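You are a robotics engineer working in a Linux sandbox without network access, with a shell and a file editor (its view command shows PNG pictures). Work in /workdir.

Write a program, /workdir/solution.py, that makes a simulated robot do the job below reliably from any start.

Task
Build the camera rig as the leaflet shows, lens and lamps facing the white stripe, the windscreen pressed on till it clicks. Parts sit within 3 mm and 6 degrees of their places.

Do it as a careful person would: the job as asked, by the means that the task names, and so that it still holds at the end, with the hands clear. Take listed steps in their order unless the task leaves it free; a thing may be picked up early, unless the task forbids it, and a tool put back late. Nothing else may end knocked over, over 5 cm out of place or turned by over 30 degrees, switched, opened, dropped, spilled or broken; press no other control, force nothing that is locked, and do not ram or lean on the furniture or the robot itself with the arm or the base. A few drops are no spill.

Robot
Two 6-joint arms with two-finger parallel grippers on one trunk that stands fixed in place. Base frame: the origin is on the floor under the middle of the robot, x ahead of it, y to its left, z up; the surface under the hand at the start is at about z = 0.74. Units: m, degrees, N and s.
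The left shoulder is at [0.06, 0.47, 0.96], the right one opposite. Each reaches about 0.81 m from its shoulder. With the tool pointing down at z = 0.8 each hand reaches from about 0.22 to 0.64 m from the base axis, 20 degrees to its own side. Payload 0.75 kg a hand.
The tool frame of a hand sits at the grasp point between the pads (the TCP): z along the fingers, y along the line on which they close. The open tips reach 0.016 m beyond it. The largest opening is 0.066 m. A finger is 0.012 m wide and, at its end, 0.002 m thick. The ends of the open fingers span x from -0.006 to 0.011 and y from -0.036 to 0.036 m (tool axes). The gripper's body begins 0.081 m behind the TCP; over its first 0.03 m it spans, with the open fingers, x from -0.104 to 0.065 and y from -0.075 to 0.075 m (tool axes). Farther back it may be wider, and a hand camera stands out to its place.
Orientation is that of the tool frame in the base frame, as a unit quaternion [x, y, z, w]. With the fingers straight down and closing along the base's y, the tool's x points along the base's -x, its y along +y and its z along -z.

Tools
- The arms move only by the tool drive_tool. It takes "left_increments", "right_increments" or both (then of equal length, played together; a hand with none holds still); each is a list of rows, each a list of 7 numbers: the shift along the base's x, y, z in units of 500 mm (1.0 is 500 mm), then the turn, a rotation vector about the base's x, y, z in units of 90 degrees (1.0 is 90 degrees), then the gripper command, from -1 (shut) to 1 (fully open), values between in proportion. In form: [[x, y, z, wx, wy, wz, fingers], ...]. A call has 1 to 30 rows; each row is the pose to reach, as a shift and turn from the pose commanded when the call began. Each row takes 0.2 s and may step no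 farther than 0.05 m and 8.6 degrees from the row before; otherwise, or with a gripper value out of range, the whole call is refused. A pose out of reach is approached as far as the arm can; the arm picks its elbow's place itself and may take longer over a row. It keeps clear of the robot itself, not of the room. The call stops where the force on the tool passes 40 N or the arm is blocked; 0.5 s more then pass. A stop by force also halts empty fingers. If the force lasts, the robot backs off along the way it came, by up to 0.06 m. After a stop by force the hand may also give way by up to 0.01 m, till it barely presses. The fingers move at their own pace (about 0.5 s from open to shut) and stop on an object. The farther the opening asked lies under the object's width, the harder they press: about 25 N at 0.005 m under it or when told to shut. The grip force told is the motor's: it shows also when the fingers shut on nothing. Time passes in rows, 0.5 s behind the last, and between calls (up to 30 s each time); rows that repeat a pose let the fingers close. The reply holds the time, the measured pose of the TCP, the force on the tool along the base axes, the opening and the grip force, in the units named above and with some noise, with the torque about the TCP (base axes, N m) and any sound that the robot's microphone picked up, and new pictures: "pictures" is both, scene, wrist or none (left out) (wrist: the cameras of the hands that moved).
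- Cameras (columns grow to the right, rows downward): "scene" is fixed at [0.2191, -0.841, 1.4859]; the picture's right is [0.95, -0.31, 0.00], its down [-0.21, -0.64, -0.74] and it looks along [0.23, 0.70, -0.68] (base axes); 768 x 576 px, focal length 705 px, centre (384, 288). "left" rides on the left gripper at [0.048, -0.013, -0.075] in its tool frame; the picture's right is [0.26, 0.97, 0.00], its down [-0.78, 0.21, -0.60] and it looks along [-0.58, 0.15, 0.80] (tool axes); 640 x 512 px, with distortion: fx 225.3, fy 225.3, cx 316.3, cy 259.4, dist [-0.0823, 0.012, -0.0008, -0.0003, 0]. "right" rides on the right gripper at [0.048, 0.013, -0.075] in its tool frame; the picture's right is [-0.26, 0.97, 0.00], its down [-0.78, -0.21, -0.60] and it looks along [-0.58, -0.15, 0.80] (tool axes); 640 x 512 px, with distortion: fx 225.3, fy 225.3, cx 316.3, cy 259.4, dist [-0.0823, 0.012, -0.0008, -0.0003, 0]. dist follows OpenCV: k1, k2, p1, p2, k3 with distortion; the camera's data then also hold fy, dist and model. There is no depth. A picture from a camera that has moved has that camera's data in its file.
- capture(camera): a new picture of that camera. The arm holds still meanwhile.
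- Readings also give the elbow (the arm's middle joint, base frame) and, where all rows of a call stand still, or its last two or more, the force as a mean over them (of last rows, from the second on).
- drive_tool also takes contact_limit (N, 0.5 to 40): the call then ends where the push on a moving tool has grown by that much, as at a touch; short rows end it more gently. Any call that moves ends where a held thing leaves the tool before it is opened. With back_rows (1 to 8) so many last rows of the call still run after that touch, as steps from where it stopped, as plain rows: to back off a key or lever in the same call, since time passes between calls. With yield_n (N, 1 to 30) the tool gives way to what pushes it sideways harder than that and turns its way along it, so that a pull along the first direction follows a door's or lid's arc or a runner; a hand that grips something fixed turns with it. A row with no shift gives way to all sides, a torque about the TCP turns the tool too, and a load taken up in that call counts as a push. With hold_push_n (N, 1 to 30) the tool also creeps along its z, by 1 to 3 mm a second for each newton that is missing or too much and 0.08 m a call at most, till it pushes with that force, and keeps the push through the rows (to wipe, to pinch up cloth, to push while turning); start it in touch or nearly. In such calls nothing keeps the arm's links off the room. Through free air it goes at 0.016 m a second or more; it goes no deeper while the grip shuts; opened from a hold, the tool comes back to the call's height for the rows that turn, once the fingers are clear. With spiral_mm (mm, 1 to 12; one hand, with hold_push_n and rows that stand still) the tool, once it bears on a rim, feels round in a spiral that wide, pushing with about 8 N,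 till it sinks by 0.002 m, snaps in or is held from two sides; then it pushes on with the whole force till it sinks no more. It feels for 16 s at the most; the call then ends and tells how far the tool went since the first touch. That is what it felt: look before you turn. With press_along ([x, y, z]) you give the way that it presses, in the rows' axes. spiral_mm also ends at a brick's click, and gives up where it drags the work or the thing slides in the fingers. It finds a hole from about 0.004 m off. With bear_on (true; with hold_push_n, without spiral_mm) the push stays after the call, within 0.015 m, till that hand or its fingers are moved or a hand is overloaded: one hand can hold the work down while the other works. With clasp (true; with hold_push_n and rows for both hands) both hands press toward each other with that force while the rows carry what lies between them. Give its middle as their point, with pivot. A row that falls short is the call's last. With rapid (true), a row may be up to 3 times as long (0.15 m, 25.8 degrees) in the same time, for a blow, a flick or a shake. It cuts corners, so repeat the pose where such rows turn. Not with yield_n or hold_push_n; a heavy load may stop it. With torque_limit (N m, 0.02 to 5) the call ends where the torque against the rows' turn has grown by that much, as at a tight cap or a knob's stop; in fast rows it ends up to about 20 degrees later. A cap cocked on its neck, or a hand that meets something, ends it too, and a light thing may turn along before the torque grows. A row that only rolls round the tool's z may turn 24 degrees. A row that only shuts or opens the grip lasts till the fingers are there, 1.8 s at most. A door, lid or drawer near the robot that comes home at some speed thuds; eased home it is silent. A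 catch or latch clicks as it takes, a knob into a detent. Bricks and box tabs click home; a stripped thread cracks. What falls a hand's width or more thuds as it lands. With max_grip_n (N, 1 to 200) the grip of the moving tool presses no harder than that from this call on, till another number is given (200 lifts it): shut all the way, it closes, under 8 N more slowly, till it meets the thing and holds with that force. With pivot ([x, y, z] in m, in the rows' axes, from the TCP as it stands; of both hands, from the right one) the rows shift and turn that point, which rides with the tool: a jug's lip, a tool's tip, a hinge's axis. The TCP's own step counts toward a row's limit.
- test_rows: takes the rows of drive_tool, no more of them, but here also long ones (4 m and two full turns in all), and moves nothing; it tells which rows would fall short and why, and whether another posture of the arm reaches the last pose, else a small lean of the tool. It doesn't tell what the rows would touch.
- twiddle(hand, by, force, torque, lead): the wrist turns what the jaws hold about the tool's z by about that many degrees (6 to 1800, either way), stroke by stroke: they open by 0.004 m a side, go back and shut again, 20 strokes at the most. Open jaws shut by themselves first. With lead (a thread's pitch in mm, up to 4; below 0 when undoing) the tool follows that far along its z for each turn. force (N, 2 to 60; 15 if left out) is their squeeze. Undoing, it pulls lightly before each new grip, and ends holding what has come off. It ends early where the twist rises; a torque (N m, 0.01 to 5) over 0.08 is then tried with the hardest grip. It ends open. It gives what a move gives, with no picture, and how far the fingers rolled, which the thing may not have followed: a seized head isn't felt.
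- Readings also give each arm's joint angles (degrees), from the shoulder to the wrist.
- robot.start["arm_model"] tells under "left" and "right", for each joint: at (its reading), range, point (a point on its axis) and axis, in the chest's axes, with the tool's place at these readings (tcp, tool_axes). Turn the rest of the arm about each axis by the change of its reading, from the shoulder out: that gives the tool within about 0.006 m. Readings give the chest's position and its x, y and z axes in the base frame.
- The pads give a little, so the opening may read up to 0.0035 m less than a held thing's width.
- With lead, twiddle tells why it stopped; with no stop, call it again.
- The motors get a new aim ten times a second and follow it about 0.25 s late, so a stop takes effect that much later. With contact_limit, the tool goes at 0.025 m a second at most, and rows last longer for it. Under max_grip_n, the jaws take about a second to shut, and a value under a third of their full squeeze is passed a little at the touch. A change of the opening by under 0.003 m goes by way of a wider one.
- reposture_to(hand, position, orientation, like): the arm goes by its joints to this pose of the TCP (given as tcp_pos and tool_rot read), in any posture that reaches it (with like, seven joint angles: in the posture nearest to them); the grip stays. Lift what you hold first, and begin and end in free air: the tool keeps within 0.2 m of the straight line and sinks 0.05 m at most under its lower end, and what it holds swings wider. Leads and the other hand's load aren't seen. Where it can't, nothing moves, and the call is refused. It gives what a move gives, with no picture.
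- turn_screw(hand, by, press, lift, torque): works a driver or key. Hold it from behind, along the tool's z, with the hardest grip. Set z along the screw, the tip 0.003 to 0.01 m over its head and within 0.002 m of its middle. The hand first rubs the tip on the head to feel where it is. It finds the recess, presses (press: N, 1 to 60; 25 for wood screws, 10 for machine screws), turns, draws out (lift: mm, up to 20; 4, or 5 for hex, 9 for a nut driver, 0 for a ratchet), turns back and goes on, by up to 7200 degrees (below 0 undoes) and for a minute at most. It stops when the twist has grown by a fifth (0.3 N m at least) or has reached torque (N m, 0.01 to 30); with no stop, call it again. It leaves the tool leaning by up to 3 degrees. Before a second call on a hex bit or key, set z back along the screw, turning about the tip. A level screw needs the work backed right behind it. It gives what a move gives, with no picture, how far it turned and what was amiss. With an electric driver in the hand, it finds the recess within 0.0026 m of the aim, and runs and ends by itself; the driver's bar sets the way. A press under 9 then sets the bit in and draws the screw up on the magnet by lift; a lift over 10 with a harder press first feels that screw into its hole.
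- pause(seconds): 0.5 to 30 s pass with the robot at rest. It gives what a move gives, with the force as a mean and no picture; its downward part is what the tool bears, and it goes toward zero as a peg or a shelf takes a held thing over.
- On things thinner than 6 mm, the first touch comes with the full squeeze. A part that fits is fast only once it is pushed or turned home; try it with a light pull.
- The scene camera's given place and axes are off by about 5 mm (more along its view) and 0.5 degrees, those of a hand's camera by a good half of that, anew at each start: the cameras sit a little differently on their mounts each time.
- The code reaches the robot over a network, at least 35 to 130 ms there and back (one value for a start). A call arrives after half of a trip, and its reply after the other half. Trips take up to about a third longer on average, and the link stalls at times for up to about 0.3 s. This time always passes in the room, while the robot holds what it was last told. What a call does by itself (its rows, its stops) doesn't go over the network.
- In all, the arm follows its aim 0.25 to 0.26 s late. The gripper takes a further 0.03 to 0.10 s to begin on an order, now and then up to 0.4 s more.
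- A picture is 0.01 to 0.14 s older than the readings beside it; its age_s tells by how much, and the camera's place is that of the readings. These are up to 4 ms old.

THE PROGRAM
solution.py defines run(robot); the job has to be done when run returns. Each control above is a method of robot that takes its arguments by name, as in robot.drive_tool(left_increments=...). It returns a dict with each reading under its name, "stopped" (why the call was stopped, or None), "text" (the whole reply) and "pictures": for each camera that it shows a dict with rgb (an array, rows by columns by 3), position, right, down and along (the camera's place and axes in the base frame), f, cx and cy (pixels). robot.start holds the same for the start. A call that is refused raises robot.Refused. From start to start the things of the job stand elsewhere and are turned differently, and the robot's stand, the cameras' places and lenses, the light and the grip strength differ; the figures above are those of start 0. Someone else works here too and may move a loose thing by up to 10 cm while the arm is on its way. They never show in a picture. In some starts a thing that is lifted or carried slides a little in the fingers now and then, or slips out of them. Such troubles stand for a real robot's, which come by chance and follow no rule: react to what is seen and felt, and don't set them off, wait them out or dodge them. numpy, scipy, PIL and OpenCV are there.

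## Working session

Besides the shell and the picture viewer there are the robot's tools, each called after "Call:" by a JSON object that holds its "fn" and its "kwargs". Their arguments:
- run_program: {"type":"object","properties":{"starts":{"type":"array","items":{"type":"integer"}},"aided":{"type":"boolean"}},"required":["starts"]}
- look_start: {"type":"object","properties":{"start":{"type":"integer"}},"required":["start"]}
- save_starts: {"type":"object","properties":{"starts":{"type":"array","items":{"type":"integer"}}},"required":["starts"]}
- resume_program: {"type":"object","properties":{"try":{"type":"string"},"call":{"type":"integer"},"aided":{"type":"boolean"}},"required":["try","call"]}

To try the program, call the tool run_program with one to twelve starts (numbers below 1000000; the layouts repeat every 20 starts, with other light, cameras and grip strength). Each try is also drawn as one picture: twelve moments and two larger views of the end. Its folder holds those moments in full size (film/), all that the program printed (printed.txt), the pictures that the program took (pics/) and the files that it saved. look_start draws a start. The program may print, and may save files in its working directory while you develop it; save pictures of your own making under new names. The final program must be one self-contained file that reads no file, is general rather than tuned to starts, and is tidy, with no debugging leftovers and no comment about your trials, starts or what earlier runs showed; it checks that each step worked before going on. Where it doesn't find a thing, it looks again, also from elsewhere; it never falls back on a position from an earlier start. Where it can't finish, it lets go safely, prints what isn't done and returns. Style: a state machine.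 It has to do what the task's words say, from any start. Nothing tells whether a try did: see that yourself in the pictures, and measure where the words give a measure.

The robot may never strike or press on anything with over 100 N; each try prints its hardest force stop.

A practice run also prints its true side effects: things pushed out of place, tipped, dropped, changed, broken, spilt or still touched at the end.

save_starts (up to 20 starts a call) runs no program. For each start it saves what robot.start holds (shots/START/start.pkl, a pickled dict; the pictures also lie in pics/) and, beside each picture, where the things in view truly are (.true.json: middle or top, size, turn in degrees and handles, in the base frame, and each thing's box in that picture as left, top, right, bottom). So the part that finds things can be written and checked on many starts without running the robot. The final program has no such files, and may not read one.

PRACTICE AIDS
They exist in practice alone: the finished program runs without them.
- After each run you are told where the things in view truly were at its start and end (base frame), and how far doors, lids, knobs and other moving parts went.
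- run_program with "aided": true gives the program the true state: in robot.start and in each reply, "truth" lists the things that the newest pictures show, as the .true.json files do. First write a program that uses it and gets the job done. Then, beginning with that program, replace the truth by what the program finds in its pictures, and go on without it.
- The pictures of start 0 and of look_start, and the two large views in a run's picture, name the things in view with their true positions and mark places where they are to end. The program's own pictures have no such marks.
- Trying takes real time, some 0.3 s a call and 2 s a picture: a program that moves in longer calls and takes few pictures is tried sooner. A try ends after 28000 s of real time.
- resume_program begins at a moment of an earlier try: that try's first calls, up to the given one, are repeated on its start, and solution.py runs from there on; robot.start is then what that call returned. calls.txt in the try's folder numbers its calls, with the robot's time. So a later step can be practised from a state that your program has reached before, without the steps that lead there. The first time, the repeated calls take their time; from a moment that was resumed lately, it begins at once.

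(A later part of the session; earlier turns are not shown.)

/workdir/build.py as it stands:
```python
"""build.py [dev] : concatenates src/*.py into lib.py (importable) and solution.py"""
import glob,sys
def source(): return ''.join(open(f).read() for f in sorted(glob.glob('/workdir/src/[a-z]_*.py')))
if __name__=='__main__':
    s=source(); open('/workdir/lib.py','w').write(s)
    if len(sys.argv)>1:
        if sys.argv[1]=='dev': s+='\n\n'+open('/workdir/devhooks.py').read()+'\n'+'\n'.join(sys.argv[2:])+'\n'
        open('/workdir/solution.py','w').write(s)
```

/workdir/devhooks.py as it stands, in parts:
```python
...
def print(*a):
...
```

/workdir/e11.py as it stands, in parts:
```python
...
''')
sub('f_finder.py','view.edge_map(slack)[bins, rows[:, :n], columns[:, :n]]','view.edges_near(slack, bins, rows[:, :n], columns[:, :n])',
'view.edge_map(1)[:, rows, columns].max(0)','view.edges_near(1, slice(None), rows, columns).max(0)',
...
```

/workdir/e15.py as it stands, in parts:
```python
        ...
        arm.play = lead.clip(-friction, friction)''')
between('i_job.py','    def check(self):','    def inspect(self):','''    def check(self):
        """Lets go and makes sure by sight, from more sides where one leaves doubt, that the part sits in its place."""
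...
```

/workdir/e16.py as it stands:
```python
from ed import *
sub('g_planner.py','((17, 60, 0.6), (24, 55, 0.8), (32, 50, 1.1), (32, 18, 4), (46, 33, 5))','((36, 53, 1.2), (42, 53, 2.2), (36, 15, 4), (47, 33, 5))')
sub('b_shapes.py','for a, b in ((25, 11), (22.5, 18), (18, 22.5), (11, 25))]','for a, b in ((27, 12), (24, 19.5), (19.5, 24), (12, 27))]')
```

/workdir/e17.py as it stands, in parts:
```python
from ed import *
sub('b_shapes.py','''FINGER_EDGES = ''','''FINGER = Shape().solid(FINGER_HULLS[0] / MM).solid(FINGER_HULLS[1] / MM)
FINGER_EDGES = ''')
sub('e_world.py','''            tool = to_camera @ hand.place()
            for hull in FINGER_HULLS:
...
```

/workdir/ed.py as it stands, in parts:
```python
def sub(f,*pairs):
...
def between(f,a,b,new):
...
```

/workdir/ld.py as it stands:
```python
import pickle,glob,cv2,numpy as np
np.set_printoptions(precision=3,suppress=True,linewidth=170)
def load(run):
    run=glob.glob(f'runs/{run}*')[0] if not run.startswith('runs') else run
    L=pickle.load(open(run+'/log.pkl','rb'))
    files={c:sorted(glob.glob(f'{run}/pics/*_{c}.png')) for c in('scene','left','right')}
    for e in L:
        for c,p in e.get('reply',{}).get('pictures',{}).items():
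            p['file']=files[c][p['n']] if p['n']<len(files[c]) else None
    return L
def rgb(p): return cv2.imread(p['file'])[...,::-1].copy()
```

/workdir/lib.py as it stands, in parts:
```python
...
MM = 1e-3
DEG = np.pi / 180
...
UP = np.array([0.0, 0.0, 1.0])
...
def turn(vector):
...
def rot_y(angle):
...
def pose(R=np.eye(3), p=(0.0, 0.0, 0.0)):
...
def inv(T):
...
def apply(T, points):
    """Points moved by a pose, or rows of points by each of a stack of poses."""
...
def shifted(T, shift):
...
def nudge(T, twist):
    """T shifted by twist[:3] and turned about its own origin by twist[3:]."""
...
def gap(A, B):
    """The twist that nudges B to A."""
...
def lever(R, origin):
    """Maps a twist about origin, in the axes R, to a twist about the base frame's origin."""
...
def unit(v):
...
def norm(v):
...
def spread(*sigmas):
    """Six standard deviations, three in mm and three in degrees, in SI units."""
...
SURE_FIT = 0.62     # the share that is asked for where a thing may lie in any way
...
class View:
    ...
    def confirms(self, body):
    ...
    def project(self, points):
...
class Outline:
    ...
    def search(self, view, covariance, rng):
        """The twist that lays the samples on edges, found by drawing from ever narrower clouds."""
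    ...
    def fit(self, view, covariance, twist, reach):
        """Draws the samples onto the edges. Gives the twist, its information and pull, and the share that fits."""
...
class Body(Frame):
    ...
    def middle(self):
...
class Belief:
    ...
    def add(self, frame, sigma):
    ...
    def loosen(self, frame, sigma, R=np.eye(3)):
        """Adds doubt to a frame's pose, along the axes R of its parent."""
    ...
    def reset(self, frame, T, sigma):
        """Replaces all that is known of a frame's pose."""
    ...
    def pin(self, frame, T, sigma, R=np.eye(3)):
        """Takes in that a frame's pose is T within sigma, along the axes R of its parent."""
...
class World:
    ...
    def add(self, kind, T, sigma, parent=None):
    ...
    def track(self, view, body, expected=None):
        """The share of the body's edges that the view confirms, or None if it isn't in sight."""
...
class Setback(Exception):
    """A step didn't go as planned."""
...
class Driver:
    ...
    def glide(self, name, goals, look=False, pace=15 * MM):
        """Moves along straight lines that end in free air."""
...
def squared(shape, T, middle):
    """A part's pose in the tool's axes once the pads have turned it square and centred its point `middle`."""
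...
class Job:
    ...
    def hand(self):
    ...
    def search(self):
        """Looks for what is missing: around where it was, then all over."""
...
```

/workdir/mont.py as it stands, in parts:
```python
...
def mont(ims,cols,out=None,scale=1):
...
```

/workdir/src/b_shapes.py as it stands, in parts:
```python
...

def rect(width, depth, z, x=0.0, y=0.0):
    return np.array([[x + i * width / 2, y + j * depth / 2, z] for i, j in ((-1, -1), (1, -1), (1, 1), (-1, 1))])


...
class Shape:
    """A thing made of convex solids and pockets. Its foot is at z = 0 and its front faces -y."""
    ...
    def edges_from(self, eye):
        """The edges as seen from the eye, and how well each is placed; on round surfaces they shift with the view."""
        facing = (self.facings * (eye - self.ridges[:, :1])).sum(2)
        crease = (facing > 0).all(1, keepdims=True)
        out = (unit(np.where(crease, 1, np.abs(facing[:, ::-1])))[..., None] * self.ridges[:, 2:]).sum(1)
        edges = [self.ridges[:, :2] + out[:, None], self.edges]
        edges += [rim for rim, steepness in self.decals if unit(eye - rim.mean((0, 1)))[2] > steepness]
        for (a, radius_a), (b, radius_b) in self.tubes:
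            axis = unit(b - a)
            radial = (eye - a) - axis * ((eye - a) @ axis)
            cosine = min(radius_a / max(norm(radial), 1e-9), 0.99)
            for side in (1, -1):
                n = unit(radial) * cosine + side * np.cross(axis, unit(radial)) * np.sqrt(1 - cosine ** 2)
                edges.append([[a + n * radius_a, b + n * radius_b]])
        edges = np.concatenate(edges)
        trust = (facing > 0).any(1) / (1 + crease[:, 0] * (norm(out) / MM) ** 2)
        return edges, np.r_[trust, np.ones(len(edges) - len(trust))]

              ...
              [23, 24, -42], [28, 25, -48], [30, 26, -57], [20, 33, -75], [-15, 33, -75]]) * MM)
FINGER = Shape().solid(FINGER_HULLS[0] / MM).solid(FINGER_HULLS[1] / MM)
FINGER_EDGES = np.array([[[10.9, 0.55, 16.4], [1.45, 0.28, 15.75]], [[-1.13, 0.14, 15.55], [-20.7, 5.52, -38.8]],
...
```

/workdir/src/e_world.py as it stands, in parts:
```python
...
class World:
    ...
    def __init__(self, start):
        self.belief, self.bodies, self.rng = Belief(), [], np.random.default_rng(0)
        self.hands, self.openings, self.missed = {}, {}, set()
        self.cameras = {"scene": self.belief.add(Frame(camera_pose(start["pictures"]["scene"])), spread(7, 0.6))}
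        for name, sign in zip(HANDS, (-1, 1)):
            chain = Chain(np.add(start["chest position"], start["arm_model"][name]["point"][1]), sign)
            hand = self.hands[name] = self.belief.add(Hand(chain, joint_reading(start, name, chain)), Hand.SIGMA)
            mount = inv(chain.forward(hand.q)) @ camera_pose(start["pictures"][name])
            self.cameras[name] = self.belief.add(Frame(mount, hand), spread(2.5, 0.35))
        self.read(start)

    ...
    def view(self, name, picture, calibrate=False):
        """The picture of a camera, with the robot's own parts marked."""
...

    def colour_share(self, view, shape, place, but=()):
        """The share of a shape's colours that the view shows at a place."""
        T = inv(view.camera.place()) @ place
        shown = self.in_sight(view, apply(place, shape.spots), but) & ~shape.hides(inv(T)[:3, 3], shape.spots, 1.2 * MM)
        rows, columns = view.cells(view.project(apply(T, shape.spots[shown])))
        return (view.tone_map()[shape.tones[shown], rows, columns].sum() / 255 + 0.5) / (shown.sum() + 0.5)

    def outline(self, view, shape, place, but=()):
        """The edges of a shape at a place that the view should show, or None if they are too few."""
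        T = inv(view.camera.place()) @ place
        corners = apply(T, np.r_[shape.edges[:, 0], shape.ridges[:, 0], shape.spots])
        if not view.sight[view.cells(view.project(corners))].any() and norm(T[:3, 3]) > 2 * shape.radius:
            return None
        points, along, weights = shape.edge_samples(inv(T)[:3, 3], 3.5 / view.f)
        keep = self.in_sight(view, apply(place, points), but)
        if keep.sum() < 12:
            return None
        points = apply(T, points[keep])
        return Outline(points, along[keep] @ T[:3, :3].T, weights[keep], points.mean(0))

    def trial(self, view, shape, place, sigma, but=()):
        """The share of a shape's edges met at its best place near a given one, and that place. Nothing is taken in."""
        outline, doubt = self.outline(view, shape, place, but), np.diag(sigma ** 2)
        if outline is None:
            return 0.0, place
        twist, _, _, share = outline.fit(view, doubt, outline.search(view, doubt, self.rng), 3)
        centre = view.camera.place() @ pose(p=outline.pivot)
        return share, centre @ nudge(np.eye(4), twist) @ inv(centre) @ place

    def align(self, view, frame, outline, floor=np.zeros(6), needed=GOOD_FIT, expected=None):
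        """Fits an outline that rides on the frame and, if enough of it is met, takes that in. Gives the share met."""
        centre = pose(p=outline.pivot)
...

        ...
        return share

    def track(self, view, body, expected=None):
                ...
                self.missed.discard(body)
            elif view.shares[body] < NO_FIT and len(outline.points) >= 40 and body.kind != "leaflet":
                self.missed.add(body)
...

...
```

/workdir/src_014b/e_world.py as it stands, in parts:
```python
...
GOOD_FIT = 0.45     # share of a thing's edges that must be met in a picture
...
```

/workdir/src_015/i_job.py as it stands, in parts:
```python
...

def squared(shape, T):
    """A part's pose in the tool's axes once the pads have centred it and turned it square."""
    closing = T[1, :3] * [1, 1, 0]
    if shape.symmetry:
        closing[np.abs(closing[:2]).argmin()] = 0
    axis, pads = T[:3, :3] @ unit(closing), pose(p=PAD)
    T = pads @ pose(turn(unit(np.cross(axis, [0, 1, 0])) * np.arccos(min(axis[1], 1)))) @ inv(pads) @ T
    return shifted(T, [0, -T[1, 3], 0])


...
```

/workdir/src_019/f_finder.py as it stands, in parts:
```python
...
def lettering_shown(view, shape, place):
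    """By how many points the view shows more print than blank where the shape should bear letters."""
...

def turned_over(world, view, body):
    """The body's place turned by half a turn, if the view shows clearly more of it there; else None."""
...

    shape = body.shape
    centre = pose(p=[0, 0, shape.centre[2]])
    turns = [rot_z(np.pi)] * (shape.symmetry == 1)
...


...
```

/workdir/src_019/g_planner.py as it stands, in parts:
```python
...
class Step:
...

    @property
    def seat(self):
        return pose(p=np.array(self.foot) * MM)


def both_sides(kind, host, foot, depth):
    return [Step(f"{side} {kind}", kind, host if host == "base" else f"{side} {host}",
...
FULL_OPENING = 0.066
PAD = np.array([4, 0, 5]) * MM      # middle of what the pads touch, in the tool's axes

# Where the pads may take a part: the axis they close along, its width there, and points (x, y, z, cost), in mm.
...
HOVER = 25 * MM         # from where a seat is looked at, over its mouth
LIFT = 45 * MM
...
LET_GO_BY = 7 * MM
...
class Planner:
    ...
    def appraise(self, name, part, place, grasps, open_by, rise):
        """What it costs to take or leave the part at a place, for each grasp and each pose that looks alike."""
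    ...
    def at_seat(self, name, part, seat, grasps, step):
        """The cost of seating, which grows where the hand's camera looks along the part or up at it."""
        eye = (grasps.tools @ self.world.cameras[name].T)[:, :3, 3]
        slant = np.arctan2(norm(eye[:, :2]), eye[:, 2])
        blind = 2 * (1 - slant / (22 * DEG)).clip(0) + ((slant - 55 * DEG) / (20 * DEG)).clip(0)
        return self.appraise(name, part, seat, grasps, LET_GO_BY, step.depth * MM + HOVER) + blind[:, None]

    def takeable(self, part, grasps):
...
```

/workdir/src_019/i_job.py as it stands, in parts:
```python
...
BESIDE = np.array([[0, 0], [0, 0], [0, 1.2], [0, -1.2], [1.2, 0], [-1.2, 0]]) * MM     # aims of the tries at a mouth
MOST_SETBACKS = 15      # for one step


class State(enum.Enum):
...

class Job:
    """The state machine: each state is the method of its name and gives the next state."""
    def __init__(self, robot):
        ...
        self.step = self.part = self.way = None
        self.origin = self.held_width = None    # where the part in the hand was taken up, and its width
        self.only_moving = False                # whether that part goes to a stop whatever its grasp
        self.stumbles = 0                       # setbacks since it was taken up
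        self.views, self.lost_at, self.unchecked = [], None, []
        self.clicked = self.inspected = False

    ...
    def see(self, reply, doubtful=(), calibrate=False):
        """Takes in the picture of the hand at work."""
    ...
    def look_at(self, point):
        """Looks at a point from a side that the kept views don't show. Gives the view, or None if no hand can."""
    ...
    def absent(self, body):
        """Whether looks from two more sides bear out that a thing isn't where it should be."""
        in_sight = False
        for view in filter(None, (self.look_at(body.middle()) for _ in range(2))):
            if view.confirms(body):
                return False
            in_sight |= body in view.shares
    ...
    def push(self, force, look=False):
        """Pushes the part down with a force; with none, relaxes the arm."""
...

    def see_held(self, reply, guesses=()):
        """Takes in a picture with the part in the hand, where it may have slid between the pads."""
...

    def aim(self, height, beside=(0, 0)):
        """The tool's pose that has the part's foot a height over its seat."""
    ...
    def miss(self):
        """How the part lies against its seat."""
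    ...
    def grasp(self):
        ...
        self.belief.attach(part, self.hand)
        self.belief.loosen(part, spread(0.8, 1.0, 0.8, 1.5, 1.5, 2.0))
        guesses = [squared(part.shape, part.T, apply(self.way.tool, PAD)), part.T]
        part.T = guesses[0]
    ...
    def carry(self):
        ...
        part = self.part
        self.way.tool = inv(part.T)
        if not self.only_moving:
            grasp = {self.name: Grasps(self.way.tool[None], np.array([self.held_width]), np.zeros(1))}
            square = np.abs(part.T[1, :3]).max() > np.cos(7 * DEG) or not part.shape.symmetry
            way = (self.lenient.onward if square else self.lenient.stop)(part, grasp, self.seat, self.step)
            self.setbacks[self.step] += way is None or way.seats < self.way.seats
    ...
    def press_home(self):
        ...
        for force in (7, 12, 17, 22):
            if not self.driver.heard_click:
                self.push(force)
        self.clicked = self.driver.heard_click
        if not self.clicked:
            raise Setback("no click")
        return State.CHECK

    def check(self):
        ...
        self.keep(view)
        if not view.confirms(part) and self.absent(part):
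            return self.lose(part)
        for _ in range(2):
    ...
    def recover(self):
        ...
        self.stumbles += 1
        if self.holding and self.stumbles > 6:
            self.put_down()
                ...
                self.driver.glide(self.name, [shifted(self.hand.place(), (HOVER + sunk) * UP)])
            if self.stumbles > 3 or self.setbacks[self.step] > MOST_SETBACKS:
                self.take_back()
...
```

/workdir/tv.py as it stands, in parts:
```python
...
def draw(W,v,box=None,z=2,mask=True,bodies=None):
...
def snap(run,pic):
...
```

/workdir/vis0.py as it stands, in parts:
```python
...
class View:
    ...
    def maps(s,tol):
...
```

View /workdir/v/a.png

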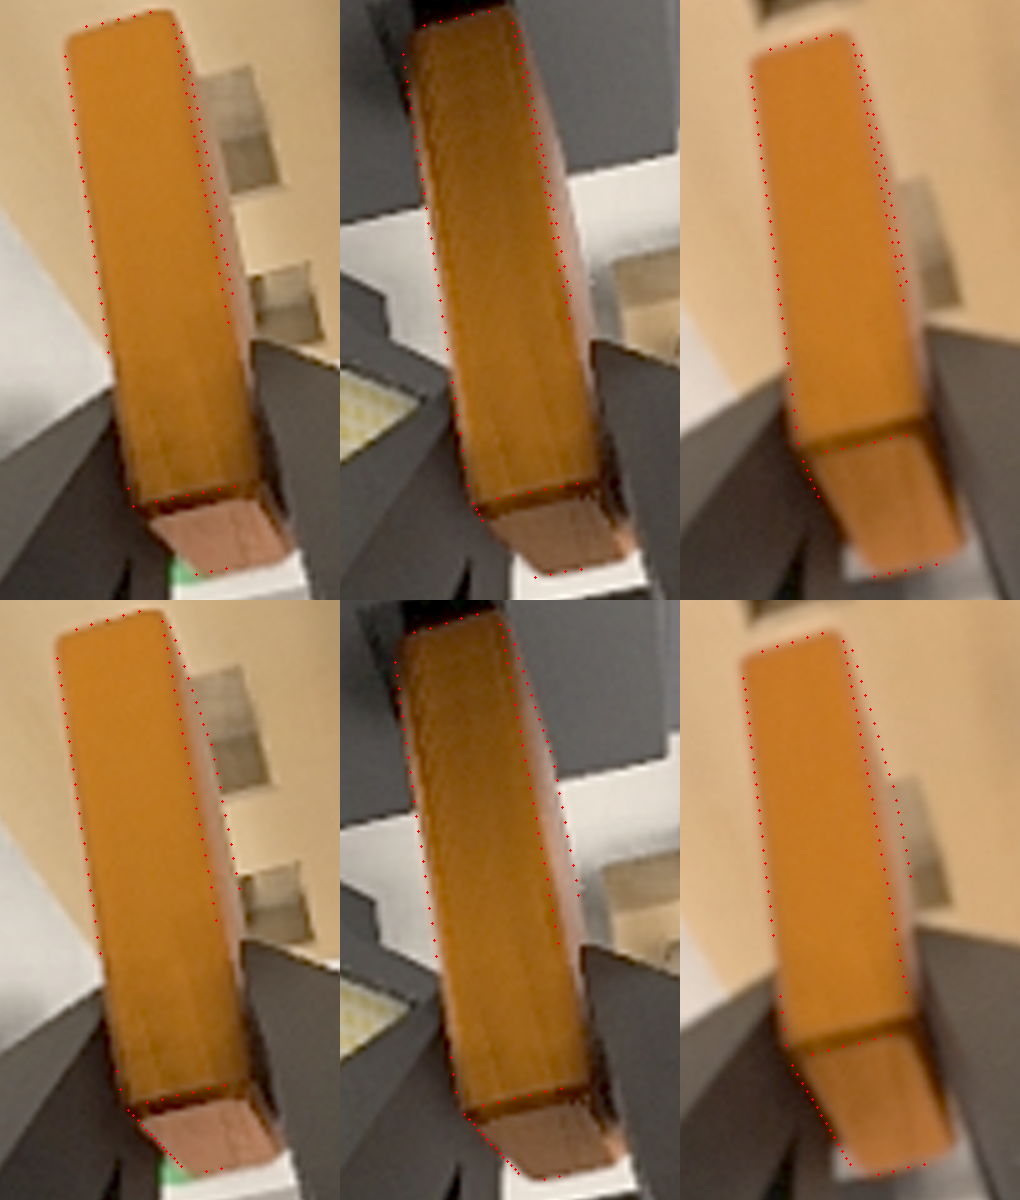

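```bash
cd /workdir; export OMP_NUM_THREADS=1 OPENBLAS_NUM_THREADS=1; cat > e18.py <<'E'
from ed import *
sub('b_shapes.py','''        facing = (self.facings * (eye - self.ridges[:, :1])).sum(2)
''','''        facing = (self.facings * unit(eye - self.ridges[:, :2].mean(1, keepdims=True))).sum(2)
''','''        trust = (facing > 0).any(1) / (1 + crease[:, 0] * (norm(out) / MM) ** 2)
''','''        trust = (facing.max(1) / GRAZING).clip(0, 1) ** 2 / (1 + crease[:, 0] * (norm(out) / MM) ** 2)
''','''def rect(''','''GRAZING = 0.2       # a face seen at a flatter angle mirrors what lies behind it


def rect(''')
between('e_world.py','    def colour_share(','    def outline(','')
between('e_world.py','    def trial(','    def align(','''    def trial(self, view, shape, place, sigma, but=(), about=None):
        """The share of a shape's edges met at its best place near a given one, and that place. Nothing is taken in.

        How far it may lie off is given about its middle in the camera's axes, or about another pose.
        """
        outline = self.outline(view, shape, place, but)
        if outline is None:
            return 0.0, place
        centre = view.camera.place() @ pose(p=outline.pivot)
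        about = np.eye(4) if about is None else inv(centre) @ about
        root = lever(about[:3, :3], about[:3, 3]) * sigma
        twist, _, _, share = outline.fit(view, root @ root.T, outline.search(view, root @ root.T, self.rng), 3)
        return share, centre @ nudge(np.eye(4), twist) @ inv(centre) @ place

''')
between('f_finder.py','def turned_over(','    shape = body.shape\n    centre','''def evidence_for(world, view, body, place, sigma, about=None):
    """How much the view speaks for a body at its best place near a given one, and that place."""
    share, place = world.trial(view, body.shape, place, sigma, [body], about)
    outline = world.outline(view, body.shape, place, [body])
    return (share - 0.35) * np.sqrt(outline.weights).sum() if outline and share >= GOOD_FIT else 0.0, place


def slid_to(world, view, body, guesses):
    """Another pose between the pads, near one of the guesses, that the view shows clearly more of; else None."""
    def evidence(place, *sigmas):
        for sigma in sigmas:
            merit, place = evidence_for(world, view, body, place, sigma, tool @ pose(p=PAD))
        return merit, place

    tool, slight = body.parent.place(), spread(1.5, 0.5, 1.5, 0.7, 3.0, 0.7)
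    down = tool[:3, :3] @ (-tool[2, :3] * [1, 0, 1])
    merit, place = max((evidence(shifted(tool @ T, slide * down), spread(4.0, 0.5, 4.0, 0.7, pivot, 0.7), slight)
                        for T in guesses for slide, pivot in ((0, 4.0), (10 * MM, 4.0), (0, 12.0), (5 * MM, 12.0))),
                       key=lambda offer: offer[0])
    return inv(tool) @ place if merit > 1.2 * evidence(body.place(), slight)[0] + 1 else None


def turned_over(world, view, body):
    """The body's place turned by half a turn, if the view shows clearly more of it there; else None."""
    def evidence(place):
        merit, place = evidence_for(world, view, body, place, spread(2.5, 2.5))
        return merit and merit + lettering_shown(view, shape, place), place

''')
sub('g_planner.py','''PAD = np.array([4, 0, 5]) * MM      # middle of what the pads touch, in the tool's axes
''','')
sub('b_shapes.py','''FINGER = Shape()''','''PAD = np.array([4, 0, 5]) * MM      # middle of what the pads touch
FINGER = Shape()''')
E
python e18.py; cat > w5.py <<'E'
"""w5.py RUNS : slid_to on held snapshots: false switches, and recovery from a wrong estimate"""
from tv import *
import sys
rng=np.random.default_rng(1);N=collections.Counter();t0=time.process_time()
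np.set_printoptions(precision=1,suppress=True,linewidth=200)
for run in sys.argv[2:]:
    for f in sorted(glob.glob(f'/tmp/snap/{run}/[lr][0-9]*.pkl'),key=os.path.getmtime)[::int(sys.argv[1])]:
        n=os.path.basename(f)[:-4];d=snap(run,n);W,v,b=d['world'],d['view'],d['part'];hand=W.hands[d['name']]
        if b is None or b not in W.bodies or b.parent is not hand: continue
        P=pose(p=PAD);T0=b.T=squared(b.shape,b.T,apply(inv(b.T),PAD)*([0,0,1] if b.shape.symmetry==0 else np.abs(b.T[1,:3])<.7))
        off=lambda T:gap(inv(P)@T@inv(T0)@P,np.eye(4))*U
        T=slid_to(W,v,b,[T0]);N['n']+=1
        if T is not None: N['switch']+=1;print('SWITCH',run[-3:],n,b.kind,'%.2f'%v.shares.get(b,0),off(T))
        down=-hand.place()[2,:3]*[1,0,1];s=rng.uniform(0,14*MM);a=rng.normal()*10*DEG*(rng.random()<.5)
        b.T=P@pose(rot_y(a),-s*down)@inv(P)@T0;wrong=b.T
        sh,pl=W.trial(v,b.shape,b.place(),spread(1.5,.5,1.5,.7,3,.7),[b],hand.place()@P)
        if sh>GOOD_FIT: b.T=inv(hand.place())@pl
        T=slid_to(W,v,b,[wrong]);T=b.T if T is None else T;e=off(T)
        if norm(e[:3])>2 or norm(e[3:])>3: N['miss']+=1;print('  miss',run[-3:],n,b.kind,'slide %.0f pivot %.0f share %.2f'%(s*1e3,a/DEG,sh),e)
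print(N,time.process_time()-t0)
E
(python w5.py 3 019_start142 019_start143 019_start144 019_start146 019_start148 019_start150 > /tmp/a.txt &  sleep 4; python w5.py 3 019_start151 019_start153 019_start155 019_start157 019_start149 > /tmp/b.txt; wait); cat /tmp/a.txt /tmp/b.txt
```

```text
  miss 142 r17 remote slide 12 pivot 0 share 0.74 [ 1.1  0.6 -2.4  0.2 -0.9 -0.4]
  miss 142 l24 pole slide 1 pivot -5 share 0.84 [ 2.1 -0.2 -1.8  0.2 -2.4  0.2]
SWITCH 142 l38 battery 0.91 [ 0.4  0.1 -0.6  0.2 -0.5  0.1]
  miss 142 r79 battery slide 12 pivot -0 share 0.60 [-0.9  0.  -9.6 -0.   4.4 -0.4]
  miss 143 r15 remote slide 13 pivot -0 share 0.63 [ 1.4  0.6 -3.2  0.6 -1.3 -0.7]
  miss 143 r24 camera slide 12 pivot -0 share 0.46 [ 3.1 -0.1 -5.6  0.9  2.8 -0.6]
  miss 143 r36 battery slide 12 pivot 0 share 0.75 [ 1.9  1.4 -5.4  0.7 -1.  -0.3]
  miss 143 r45 holder slide 10 pivot 9 share 0.56 [-0.1  0.9 -1.3  0.1  8.2  0.3]
  miss 143 l20 pole slide 5 pivot 4 share 0.76 [ 1.6 -0.7 -1.6 -0.1 -1.4  0.3]
  miss 143 r79 filter slide 11 pivot -0 share 0.55 [-1.7 -0.3 -5.  -0.2  2.4 -0.5]
  miss 143 r82 filter slide 10 pivot 0 share 0.54 [-1.7 -0.2 -4.9 -0.1  2.4 -0.5]
  miss 144 r9 riser slide 7 pivot 15 share 0.38 [-2.5  0.  -6.4 -0.  14.6  0. ]
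  miss 144 r15 remote slide 7 pivot 5 share 0.62 [ 0.9  0.5 -2.1  0.1 -1.  -0.1]
  miss 144 r18 remote slide 11 pivot 4 share 0.80 [ 0.9  0.5 -2.1 -0.5 -0.7 -0. ]
  miss 144 r79 filter slide 12 pivot 0 share 0.54 [-1.3 -0.2 -5.6 -0.1  2.2  0.1]
  miss 146 r9 remote slide 11 pivot 0 share 0.46 [ 0.6  0.4 -3.7 -0.2  0.9 -0.1]
  miss 146 r27 drive slide 10 pivot -3 share 0.78 [ 1.   1.5 -4.  -0.2  2.  -0.2]
  miss 148 r9 remote slide 8 pivot -0 share 0.59 [-0.5 -0.8 -0.6 -1.2 -4.9 -0.1]
  miss 148 l8 riser slide 13 pivot 0 share 0.59 [ 0.6 -0.2 -2.2 -0.5 -1.3  0.7]
  miss 148 l38 battery slide 6 pivot 3 share 0.81 [ 0.8 -0.4 -1.9 -0.2 -0.3 -0.1]
  miss 148 l41 battery slide 5 pivot 2 share 0.76 [ 1.2 -0.8 -1.9  1.2  2.9 -0.6]
  miss 148 l48 holder slide 12 pivot 4 share 0.53 [ 2.3 -1.  -3.3 -0.   3.9 -0.3]
  miss 148 r24 pole slide 2 pivot -7 share 0.79 [ 2.   0.4 -1.7  0.1 -2.6 -0.1]
  miss 148 r27 pole slide 9 pivot -18 share 0.39 [ 2.1  0.6 -1.9  0.  -2.7 -0.3]
  miss 148 l86 battery slide 9 pivot -9 share 0.61 [ 1.1 -0.7 -4.3 -1.1 -4.3  0.5]
  miss 148 l92 battery slide 11 pivot 8 share 0.57 [ 1.2  0.1 -1.6 -0.5 -1.5 -0.3]
  miss 150 r22 holder slide 10 pivot 0 share 0.59 [ 1.1  1.  -3.6  0.1 -0.7  0.4]
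  miss 150 l47 holder slide 12 pivot 0 share 0.60 [ 1.3 -0.9 -3.7  1.2 -1.8  0.3]
  miss 150 l68 pole slide 13 pivot 1 share 0.50 [ 2.1 -0.5 -2.5  0.7 -1.8  0.8]
  miss 150 r30 pole slide 9 pivot 8 share 0.84 [ 0.5  0.2 -4.2 -0.7 -0.4  0.3]
  miss 150 r41 lamp slide 2 pivot 10 share 0.56 [-1.5  0.5 -3.1 -0.5  7.6  0.2]
  miss 150 l90 filter slide 10 pivot 13 share 0.56 [-1.5 -0.1 -3.7  0.   2.   0.4]
Counter({'n': 127, 'miss': 31, 'switch': 1}) 138.04666475899998
  miss 151 r9 riser slide 7 pivot 8 share 0.63 [ 0.4  0.5 -3.3 -1.5  1.   1.1]
  miss 151 r18 remote slide 12 pivot 0 share 0.64 [ 0.7  0.1 -2.6  1.  -4.1 -0.1]
  miss 151 r33 drive slide 6 pivot 0 share 0.72 [ 0.5  0.6 -3.1  0.1  0.2  0.2]
  miss 151 r36 drive slide 3 pivot -0 share 0.73 [ 0.6 -0.1 -2.5  0.  -0.2 -0.2]
  miss 151 l34 battery slide 12 pivot -0 share 0.67 [ 3.5  0.1 -8.3  0.3 -2.2 -0.2]
  miss 153 l12 riser slide 13 pivot -0 share 0.51 [ 2.3  0.7 -7.5 -0.6 -2.5  0. ]
  miss 153 l33 battery slide 10 pivot 9 share 0.75 [ 1.3 -0.6 -2.5  0.4  2.  -0.2]
SWITCH 153 r28 pole 0.84 [ 2.3  1.  -2.7  0.1 -2.  -0.5]
  miss 153 r28 pole slide 14 pivot 18 share 0.48 [ 2.1  0.9 -2.3  0.1 -1.8 -0.3]
  miss 153 l58 pole slide 10 pivot 0 share 0.64 [ 0.1 -0.5 -5.3  1.1  1.1 -0.4]
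  miss 153 r56 filter slide 10 pivot 0 share 0.61 [-1.4 -0.1 -5.   0.4  2.  -0.7]
  miss 153 l83 filter slide 7 pivot 15 share 0.54 [-1.9 -0.5 -5.9 -1.   3.   0.3]
  miss 155 r8 remote slide 11 pivot 4 share 0.24 [ -3.6  -0.  -10.1  -0.    4.3   0. ]
  miss 155 l23 drive slide 3 pivot -12 share 0.86 [ 2.2 -0.5 -2.  -0.1 -3.5  0.2]
SWITCH 155 l26 drive 0.71 [ 4.8 -0.8 -0.9  0.5 -9.2 -0.5]
  miss 155 l26 drive slide 14 pivot -0 share 0.50 [ 4.8 -0.8 -0.9  0.5 -9.2 -0.5]
  miss 155 l29 drive slide 7 pivot -6 share 0.84 [ 3.5 -0.6 -2.6 -0.3 -5.8  0.1]
  miss 155 l35 battery slide 13 pivot 0 share 0.63 [ 6.1  0.5 -8.6  0.6 -4.8  0.2]
  miss 155 l41 holder slide 11 pivot -0 share 0.58 [ 1.9 -1.2 -4.5  0.2 -1.3 -0.8]
  miss 155 l55 pole slide 3 pivot 5 share 0.76 [ 1.5 -0.3 -1.4  0.5 -1.3  0.2]
  miss 155 r31 pole slide 6 pivot 10 share 0.51 [-3.   0.3 -5.1 -0.6  5.  -0.2]
  miss 155 r53 battery slide 8 pivot -0 share 0.68 [ 1.4  0.7 -2.3 -0.7  1.7  0.4]
  miss 155 l78 filter slide 10 pivot -3 share 0.60 [-1.4  0.2 -5.4  0.   2.4  0.1]
  miss 157 r8 remote slide 13 pivot 0 share 0.47 [ 2.6  0.6 -7.   0.1 -4.  -0. ]
  miss 157 r23 drive slide 8 pivot 1 share 0.81 [ 1.5  0.7 -1.6 -0.1 -2.7  0. ]
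  miss 157 r26 drive slide 4 pivot -0 share 0.81 [ 2.2  0.4 -1.5 -0.1 -4.6  0.3]
  miss 157 l16 pole slide 13 pivot 0 share 0.52 [ 2.5 -0.7 -2.9  0.5 -2.1  0.4]
  miss 157 r61 pole slide 2 pivot -1 share 0.77 [ 1.3  0.6 -1.7  1.7 -1.1 -0.4]
  miss 157 r64 pole slide 12 pivot -5 share 0.53 [ 1.7  0.5 -2.4  1.3 -1.5 -0.4]
  miss 157 l42 filter slide 11 pivot 8 share 0.65 [-1.2 -0.  -5.4 -0.   2.1 -0.1]
  miss 149 r11 remote slide 9 pivot 0 share 0.80 [ 0.9  0.5 -1.9 -0.5 -0.6  0.1]
  miss 149 r19 drive slide 2 pivot -14 share 0.68 [-0.6  0.1 -1.2  0.5 -7.8 -0.2]
  miss 149 r34 drive slide 10 pivot 0 share 0.62 [-4.4  0.3 -6.5 -0.2  0.1  0.3]
  miss 149 r37 drive slide 12 pivot 0 share 0.58 [-2.2  0.3  1.6  0.3  3.3 -0.2]
Counter({'n': 119, 'miss': 32, 'switch': 2}) 124.147860525
```

```bash
cd /workdir; export OMP_NUM_THREADS=1 OPENBLAS_NUM_THREADS=1; cat > w6.py <<'E'
"""w6.py RUNS : free in-hand fit at the lift against the estimate before the grasp (old mask / new mask): x z at pads, pivot, yaw"""
from tv import *
import sys
np.set_printoptions(precision=1,suppress=True,linewidth=200);G=collections.defaultdict(list)
for run in sys.argv[1:]:
    L=[l.split() for l in open(f'runs/{run}/trace.txt')]
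    for i,w in enumerate(L):
        if w[2]=='see' and len(w)>10 and w[4]=='inhand' and L[i-2][2]=='grip' and L[i-1][4]=='inhand' and os.path.exists(f'/tmp/snap/{run}/{w[3]}.pkl'):
            d=snap(run,w[3]);W,v,b=d['world'],d['view'],d['part'];hand=W.hands[d['name']];P=pose(p=PAD)
            T0=nudge(inv(d['way'].tool),np.array(L[i-1][5:11],float)/U);row=[]
            if b.kind=='windscreen' and run.endswith('145'): continue
            for tag in 'new','old':
                if tag=='old': v.sight[v.sight==1]=0;v.maps.clear()
                pl=hand.place()@T0
                for _ in range(2):
                    o=W.outline(v,b.shape,pl,[b])
                    if o is None: break
                    c=v.camera.place()@pose(p=o.pivot);a=inv(c)@hand.place()@P;root=lever(a[:3,:3],a[:3,3])*spread(3,.5,3,.6,5,.6)
                    tw,_,_,s=o.fit(v,root@root.T,np.zeros(6),2.5);pl=c@nudge(np.eye(4),tw)@inv(c)@pl
                T=inv(hand.place())@pl;e=gap(inv(P)@T@inv(T0)@P,np.eye(4))*U
                row+=[*e,*((T[:3,3]-T0[:3,3])*1e3@T0[:3,:3]),100*s]
            G[b.kind,int(round(W.openings[d['name']]*1e3/5))*5].append(row)
for k in sorted(G):
    a=np.array(G[k]);m=np.median(a,0);s=1.5*np.median(np.abs(a-m),0);c=[0,2,4];f=lambda v:' '.join('%4.1f'%x for x in v)
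    print('%-11s%3d %2d'%(*k,len(a)),*['|%s %s sd %s footsd %s s%d'%(t,f(m[o:][c]),f(s[o:][c]),f(np.sqrt(np.median(a[:,o+6:o+9]**2,0))*1.5),m[o+9]) for t,o in(('new',0),('old',10))])
E
python w6.py $(ls /tmp/snap | grep '019\|017')
```

```text
battery     15 13 |new -0.3 -0.1  0.0 sd  0.3  0.6  0.2 footsd  0.5  0.5  0.5 s84 |old -0.3  0.0  0.1 sd  0.4  0.6  0.2 footsd  0.6  0.5  0.5 s86
battery     30 33 |new -0.4  0.2  0.3 sd  0.5  0.6  0.2 footsd  0.3  0.5  0.4 s88 |old -0.6  0.6  0.5 sd  0.6  0.5  0.2 footsd  0.3  0.8  0.6 s90
camera      40 18 |new -0.4  0.0  0.0 sd  0.4  0.2  0.1 footsd  0.5  0.4  0.1 s77 |old -0.4  0.0  0.0 sd  0.4  0.2  0.1 footsd  0.5  0.4  0.1 s77
drive       10 18 |new  0.2 -0.6 -0.5 sd  0.5  0.8  1.1 footsd  1.1  0.3  0.9 s85 |old -0.1 -0.0 -0.0 sd  0.8  0.9  0.5 footsd  0.7  0.2  0.8 s85
drive       20  4 |new -0.5  0.1 -1.3 sd  1.0  1.1  1.5 footsd  0.5  2.1  0.9 s90 |old -0.9  0.1  0.4 sd  0.7  0.6  2.5 footsd  0.6  0.8  0.7 s94
filter      30 26 |new -0.3  0.1 -0.3 sd  0.5  0.3  0.5 footsd  0.7  1.0  0.4 s84 |old -0.4  0.3 -0.2 sd  0.5  0.3  0.5 footsd  0.7  1.1  0.4 s86
holder      25 16 |new -0.5  0.4  0.3 sd  0.3  0.4  0.1 footsd  0.2  0.5  0.4 s87 |old -0.5  0.4  0.4 sd  0.3  0.4  0.1 footsd  0.3  0.4  0.5 s88
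holder      30  1 |new  0.1  0.1  0.2 sd  0.0  0.0  0.0 footsd  0.3  0.2  0.1 s83 |old  0.1  0.1  0.2 sd  0.0  0.0  0.0 footsd  0.3  0.3  0.2 s81
lamp        35 36 |new -0.0  0.1  0.0 sd  0.5  0.2  0.2 footsd  0.7  0.3  0.2 s76 |old -0.0  0.1 -0.0 sd  0.5  0.2  0.3 footsd  0.7  0.4  0.2 s76
microphone  20 15 |new -0.3 -0.2  0.3 sd  0.5  0.9  0.6 footsd  0.3  0.7  1.0 s83 |old -0.3 -0.1  0.5 sd  0.7  1.0  0.7 footsd  0.4  0.8  1.0 s90
pole        15 28 |new  0.9 -1.2 -0.4 sd  0.7  0.7  0.5 footsd  0.8  1.0  1.5 s74 |old  0.8 -1.2 -0.3 sd  0.6  0.6  0.5 footsd  0.7  0.8  1.7 s75
remote      15  1 |new -0.3  0.8  1.6 sd  0.0  0.0  0.0 footsd  0.2  0.4  0.8 s63 |old -0.4  0.1  2.6 sd  0.0  0.0  0.0 footsd  1.4  0.5  0.1 s65
remote      25 19 |new -0.0 -0.4  0.3 sd  0.4  0.7  0.9 footsd  1.0  0.8  0.7 s75 |old -0.4  0.5  0.9 sd  0.4  0.5  0.6 footsd  0.6  1.1  0.9 s77
remote      30  1 |new -0.7  1.8 -0.3 sd  0.0  0.0  0.0 footsd  0.5  3.1  1.0 s35 |old -0.2  0.4 -1.1 sd  0.0  0.0  0.0 footsd  2.7  1.9  0.1 s51
riser       35  7 |new -0.2  0.5 -0.4 sd  0.1  0.3  0.9 footsd  0.5  0.2  0.7 s78 |old -0.2  0.4 -0.5 sd  0.3  0.7  0.9 footsd  1.1  0.2  0.6 s77
riser       40  3 |new -0.2  0.3 -0.0 sd  0.8  0.3  0.3 footsd  1.1  0.2  0.5 s81 |old -0.2  0.3 -0.1 sd  0.8  0.2  0.3 footsd  1.0  0.1  0.5 s81
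riser       50 11 |new -0.4  0.4 -0.5 sd  0.4  0.2  0.9 footsd  0.2  1.1  0.4 s82 |old -0.5  0.4 -0.6 sd  0.4  0.3  0.9 footsd  0.2  1.1  0.2 s82
windscreen  35 15 |new -0.2 -0.4  0.0 sd  0.4  0.2  0.3 footsd  0.2  0.3  0.8 s77 |old -0.4 -0.3  0.0 sd  0.5  0.3  0.3 footsd  0.3  0.3  0.8 s82
```

```bash
cd /workdir; export OMP_NUM_THREADS=1 OPENBLAS_NUM_THREADS=1; cat > e19.py <<'E'
from ed import *
between('f_finder.py','def slid_to(','def turned_over(','''def slid_to(world, view, body, guesses):
    """Another pose between the pads, near one of the guesses, that the view shows clearly more of; else None."""
    def evidence(place, slide, pivot, rounds):
        sigma = spread(slide, 0.5, slide, 0.6, pivot, 0.6)
        for _ in range(rounds):
            merit, place = evidence_for(world, view, body, place, sigma, tool @ pose(p=PAD))
        return merit, place

    tool = body.parent.place()
    down = tool[:3, :3] @ (-tool[2, :3] * [1, 0, 1])
    offers = [evidence(shifted(tool @ T, slide * MM * down), 4.0, pivot, 2)
              for T in guesses for slide, pivot in ((0, 4.0), (7, 4.0), (14, 4.0), (0, 12.0), (8, 12.0))]
    merit, place = evidence(max(offers, key=lambda offer: offer[0])[1], 3.0, 4.0, 1)
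    return inv(tool) @ place if merit > 1.15 * evidence(body.place(), 0.5, 1.0, 1)[0] + 0.5 else None


''')
between('i_job.py','    def see_held(','    def aim(','''    def see_held(self, reply, afresh=False):
        """Takes in a picture with the part in the hand. Tells whether it has slid between the pads."""
        if self.slipped_out:
            raise Setback("the part has slipped out")
        part, before = self.part, self.part.T
        self.belief.loosen(part, spread(1.5, 0.2, 1.5, 0.5, 3.0, 0.5))
        view = self.see(reply)
        if afresh or view.shares.get(part, 0) < max(self.held_share - 0.06, SURE_FIT):
            T = slid_to(self.world, view, part, [before, self.first_hold])
            if T is not None:
                self.belief.reset(part, T, spread(2.0, 0.6, 2.0, 1.0, 3.0, 1.0))
                self.world.track(view, part)
        if not view.confirms(part):
            raise Setback("can't see how the part sits in the hand")
        self.held_share = view.shares[part]
        if self.held_square:
            self.belief.pin(part, squared(part.shape, part.T), spread(99, 99, 99, 0.5, 99, 0.5))
        if (np.abs(gap(part.T, before)) < spread(1.0, 1.5)).all():
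            self.belief.pin(part, before, spread(0.5, 0.7))
        if not afresh and (np.abs(gap(part.T, inv(self.way.tool))) > spread(5.0, 7.0)).any():
            raise Setback("the part has slid in the fingers")

    def take_back(self):
        """Turns the part's way round, to where it was taken up; its grasp and its seat are in doubt from now on."""
        if self.way.seats:
            self.world.botched.append((self.part.kind, self.way.tool, self.way.width))
            self.doubted.add(self.host)
        self.way, self.only_moving = dataclasses.replace(self.way, target=self.origin, seats=False), True

''')
E
grep -n "squared\|see_held\|missed" src/i_job*
```

```text
38:def squared(shape, T, middle):
134:        self.world.missed.discard(body)
269:    def see_held(self, reply, guesses=()):
336:        self.world.missed.clear()
346:            if body in self.world.missed and self.absent(body):
405:        if self.world.missed and not self.setbacks[self.step]:
427:            raise Setback("the fingers missed the part")
430:        guesses = [squared(part.shape, part.T, apply(self.way.tool, PAD)), part.T]
432:        self.see_held(self.driver.glide(self.name, [shifted(self.hand.place(), LIFT * UP)], look=True), guesses)
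451:        self.see_held(reply)
452:        if self.way.seats and self.host in self.world.missed:
475:        self.see_held(self.driver.glide(self.name, [self.aim(depth + 10 * MM)], look=True, pace=10 * MM))
476:        self.see_held(self.creep_to(depth + 5 * MM, look=True))
489:            self.see_held(self.push(0, look=True))
492:            self.see_held(self.driver.glide(self.name, [self.aim(depth + 5 * MM)], look=True))
```

```bash
cd /workdir; export OMP_NUM_THREADS=1 OPENBLAS_NUM_THREADS=1; cat >> e19.py <<'E'
between('f_finder.py','def slid_to(','def turned_over(','''def slid_to(world, view, body, guesses):
    """Another pose between the pads, near one of the guesses, that the view shows clearly more of; else None."""
    def evidence(place, *sigmas):
        for sigma in sigmas:
            merit, place = evidence_for(world, view, body, place, sigma, tool @ pose(p=PAD))
        return merit, place

    tool = body.parent.place()
    down = tool[:3, :3] @ (-tool[2, :3] * [1, 0, 1])
    sliding, swinging = (spread(4.0, 0.5, 4.0, 0.6, angle, 0.6) for angle in (4.0, 12.0))
    starts = ((0, sliding), (7, sliding), (14, sliding), (0, swinging), (8, swinging), (0, spread(3.0, 6.0)))
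    offers = [evidence(shifted(tool @ T, slide * MM * down), sigma, sliding) for T in guesses for slide, sigma in starts]
    merit, place = evidence(max(offers, key=lambda offer: offer[0])[1], sliding)
    return inv(tool) @ place if merit > 1.15 * evidence(body.place(), spread(0.5, 0.7))[0] + 0.5 else None


''')
between('i_job.py','def squared(','class Job','''def squared(shape, T):
    """A part's pose in the tool's axes once the pads have turned it square."""
    closing = T[1, :3] * (np.abs(T[1, :3]) == np.abs(T[1, :3]).max() if shape.symmetry else [1, 1, 0])
    axis, pads = T[:3, :3] @ unit(closing), pose(p=PAD)
    return pads @ pose(turn(unit(np.cross(axis, [0, 1, 0])) * np.arccos(min(axis[1], 1)))) @ inv(pads) @ T


''')
sub('i_job.py','''    def see_held(self, reply, afresh=False):
        """Takes in a picture with the part in the hand. Tells whether it has slid between the pads."""
''','''    def see_held(self, reply, as_planned=True):
        """Takes in a picture with the part in the hand, where it may have slid between the pads."""
''','''        if afresh or view.shares''','''        if view.shares''','''        if not afresh and (np''','''        if as_planned and (np''',
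'''        guesses = [squared(part.shape, part.T, apply(self.way.tool, PAD)), part.T]
        part.T = guesses[0]
        self.see_held(self.driver.glide(self.name, [shifted(self.hand.place(), LIFT * UP)], look=True), guesses)
''','''        self.first_hold, self.held_share, T = part.T, 1.0, squared(part.shape, part.T)
        centred = shifted(T, [0, -apply(T @ self.way.tool, PAD)[1], 0])
        self.belief.reset(part, centred, spread(1.0, 0.7, 1.0, 0.7, 1.5, 0.7))
        self.see_held(self.driver.glide(self.name, [shifted(self.hand.place(), LIFT * UP)], look=True), False)
''','''        self.belief.loosen(part, spread(0.8, 1.0, 0.8, 1.5, 1.5, 2.0))
''','',
'''        self.way.tool = inv(part.T)
''','''        self.way.tool, self.held_share = inv(part.T), 1.0
''',
'''            square = np.abs(part.T[1, :3]).max() > np.cos(7 * DEG) or not part.shape.symmetry
            way = (self.lenient.onward if square else''','''            way = (self.lenient.onward if self.held_square else''',
'''    @property
    def next_step(''','''    @property
    def held_square(self):
        return norm(gap(squared(self.part.shape, self.part.T), self.part.T)[3:]) < 7 * DEG

    @property
    def next_step(''',
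'''        self.origin = self.held_width = None    # where the part in the hand was taken up, and its width
''','''        self.origin = self.first_hold = None    # where the part in the hand was taken up, and how it sat then
        self.held_width = self.held_share = 0   # its width, and the share of its edges that the last picture met
''',
'''        self.views, self.lost_at, self.unchecked = [], None, []
''','''        self.views, self.lost_at, self.unchecked, self.doubted = [], None, [], set()
''',
'''        in_sight = False
        for view in filter(None, (self.look_at(body.middle()) for _ in range(2))):
''','''        in_sight = False
        self.doubted.discard(body)
        for view in filter(None, (self.look_at(body.middle()) for _ in range(2))):
''',
'''            if body in self.world.missed and self.absent(body):''','''            if body in self.world.missed | self.doubted and self.absent(body):''',
'''        if not view.confirms(part) and self.absent(part):
''','''        if view.shares.get(part, 0) < SURE_FIT and self.absent(part):
''',
'''            if not self.driver.heard_click:
                self.push(force)
''','''            if not self.driver.heard_click and self.miss()[2] > -4 * MM:
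                self.push(force)
''',
'''        if not self.clicked:
            raise Setback("no click")
''','''        if not self.clicked:
            self.stumbles += MOST_STUMBLES
            raise Setback("no click")
''',
'''MOST_SETBACKS = 15      # for one step
''','''MOST_SETBACKS = 15      # for one step
MOST_STUMBLES = 3       # for one grasp
''','self.stumbles > 6','self.stumbles > 2 * MOST_STUMBLES + 1','self.stumbles > 3','self.stumbles > MOST_STUMBLES')
sub('e_world.py','''        self.hands, self.openings, self.missed = {}, {}, set()
''','''        self.hands, self.openings, self.missed = {}, {}, set()
        self.botched = []       # kind, tool and width of each grasp in which a part couldn't be seated
''')
sub('g_planner.py','''        blind = 2 * (1 - slant / (22 * DEG)).clip(0) + ((slant - 55 * DEG) / (20 * DEG)).clip(0)
        return self.appraise(name, part, seat, grasps, LET_GO_BY, step.depth * MM + HOVER) + blind[:, None]
''','''        cost = 2 * (1 - slant / (22 * DEG)).clip(0) + ((slant - 55 * DEG) / (20 * DEG)).clip(0)
        for kind, tool, width in self.world.botched:
            alike = (grasps.tools[:, 2, :3] @ tool[2, :3] > np.cos(25 * DEG)) & (np.abs(grasps.widths - width) < 4 * MM)
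            cost += 3 * alike * (kind == part.kind)
        return self.appraise(name, part, seat, grasps, LET_GO_BY, step.depth * MM + HOVER) + cost[:, None]
''','''The cost of seating, which grows where the hand's camera looks along the part or up at it.''','''The cost of seating; more where the camera looks along the part or up at it, or a like grasp has failed.''')
E
python e19.py; sed -i 's/squared(b.shape,b.T,apply(inv(b.T),PAD).*$/squared(b.shape,b.T)/; s/if norm(e\[:3\])>2 or norm(e\[3:\])>3/if norm(e[:3])>3.5 or norm(e[3:])>4/' w5.py; (python w5.py 3 019_start142 019_start143 019_start144 019_start146 019_start148 019_start150 > /tmp/a.txt &  sleep 4; python w5.py 3 019_start151 019_start153 019_start155 019_start157 019_start149 > /tmp/b.txt; wait); cat /tmp/a.txt /tmp/b.txt
```

```text
  miss 143 r36 battery slide 12 pivot 0 share 0.74 [ 1.9  1.4 -5.4  0.7 -1.  -0.3]
SWITCH 143 l17 pole 0.85 [ 1.4 -0.5 -1.5  1.  -1.3  3.5]
  miss 143 l17 pole slide 12 pivot -0 share 0.57 [ 1.4 -0.5 -1.5  1.1 -1.3  3.8]
SWITCH 143 r59 pole 0.90 [ 1.7  0.7 -2.2 -0.5 -1.5 -0.3]
SWITCH 144 r58 pole 0.86 [ 1.5  1.  -1.7 -0.4 -1.3 -1.8]
SWITCH 146 r9 remote 0.73 [ 0.5  1.4 -3.7 -0.2  1.1 -0.2]
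  miss 146 r9 remote slide 11 pivot 0 share 0.48 [ 0.7  1.4 -3.8 -0.1  0.4 -0.1]
SWITCH 146 r24 drive 0.00 [ 0.4  0.3 -1.2  0.2  1.6  0. ]
  miss 146 r27 drive slide 10 pivot -3 share 0.70 [ 1.8  1.7 -4.1 -1.3 -7.1 -4.5]
SWITCH 148 r9 remote 0.83 [ 0.2  1.1 -0.1 -7.4  0.4 -5.7]
  miss 148 r9 remote slide 8 pivot -0 share 0.60 [ 0.2  1.  -0.  -7.4  0.4 -5.6]
SWITCH 148 r24 pole 0.87 [ 2.6  0.9 -2.4  0.4 -3.3 -0.2]
  miss 148 r27 pole slide 9 pivot -18 share 0.38 [ 2.8  1.  -2.7 -0.1 -3.6 -0.7]
SWITCH 150 l68 pole 0.87 [ 2.2 -1.2 -2.7  0.9 -1.9  1.6]
  miss 150 l68 pole slide 13 pivot 1 share 0.50 [ 2.2 -1.2 -2.7  0.9 -1.9  1.7]
SWITCH 150 r30 pole 0.76 [ 3.1  0.7 -2.8 -0.  -3.9  0.1]
  miss 150 r30 pole slide 9 pivot 8 share 0.68 [ 3.1  0.7 -2.8 -0.  -3.9  0.1]
Counter({'n': 127, 'switch': 9, 'miss': 8}) 238.168173014
SWITCH 151 r33 drive 0.89 [ 0.2 -0.3  1.3 -0.4 -0.9  1.4]
SWITCH 151 r36 drive 0.89 [ 1.7  0.1 -4.8 -0.1 -1.5 -0.7]
SWITCH 151 l14 pole 0.86 [ 2.4 -1.2 -2.6  0.  -2.   2.8]
  miss 151 l14 pole slide 1 pivot -5 share 0.74 [ 2.4 -1.2 -2.6  0.  -2.   2.8]
SWITCH 151 r72 pole 0.79 [ 1.8  0.7 -2.3 -0.4 -1.6 -0.7]
SWITCH 153 r28 pole 0.84 [ 2.4  1.  -2.9 -0.3 -2.  -2.4]
  miss 153 r28 pole slide 14 pivot 18 share 0.33 [ 2.6  1.1 -3.1  0.2 -2.1 -0.3]
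SWITCH 155 l26 drive 0.71 [ 4.9 -0.4 -1.1  0.5 -9.3 -0.4]
  miss 155 l26 drive slide 14 pivot -0 share 0.49 [ 4.9 -0.4 -1.1  0.3 -9.3 -0.6]
SWITCH 155 l55 pole 0.81 [ 1.9 -1.  -1.9  0.6 -1.7  0.4]
SWITCH 157 r8 remote 0.74 [ 0.4  0.  -1.  -2.7 -0.6  0.5]
SWITCH 157 r26 drive 0.78 [ 2.4  0.3 -1.7 -0.  -5.1  0.4]
SWITCH 157 l16 pole 0.86 [ 2.6 -1.3 -2.9  0.7 -2.2  2.3]
  miss 157 l16 pole slide 13 pivot 0 share 0.46 [ 2.6 -1.3 -3.   0.7 -2.2  2.3]
SWITCH 157 r61 pole 0.81 [ 1.4  1.  -1.9  1.8 -1.2 -0.5]
Counter({'n': 119, 'switch': 11, 'miss': 4}) 214.49338338500002
```

```bash
cd /workdir; export OMP_NUM_THREADS=1 OPENBLAS_NUM_THREADS=1; cat > w4.py <<'E'
from tv import *
import sys
A=[];B=[]
for x in sys.argv[1:]:
    run,n=x.split(':');d=snap('019_start'+run,n);W,v,b=d['world'],d['view'],d['part'];b.T=squared(b.shape,b.T)
    c=v.project(apply(inv(v.camera.place()),b.middle()[None]))[0].round().astype(int);box=(c[0]-45,c[1]-50,c[0]+45,c[1]+100)
    A.append(draw(W,v,box,4,False,[b]));T=slid_to(W,v,b,[b.T]);b.T=b.T if T is None else T;B.append(draw(W,v,box,4,False,[b]))
mont(A+B,len(A),'v/a.png')
E
python w4.py 150:l68 157:l16 148:r9 146:r9
```

```text
(no output)
```

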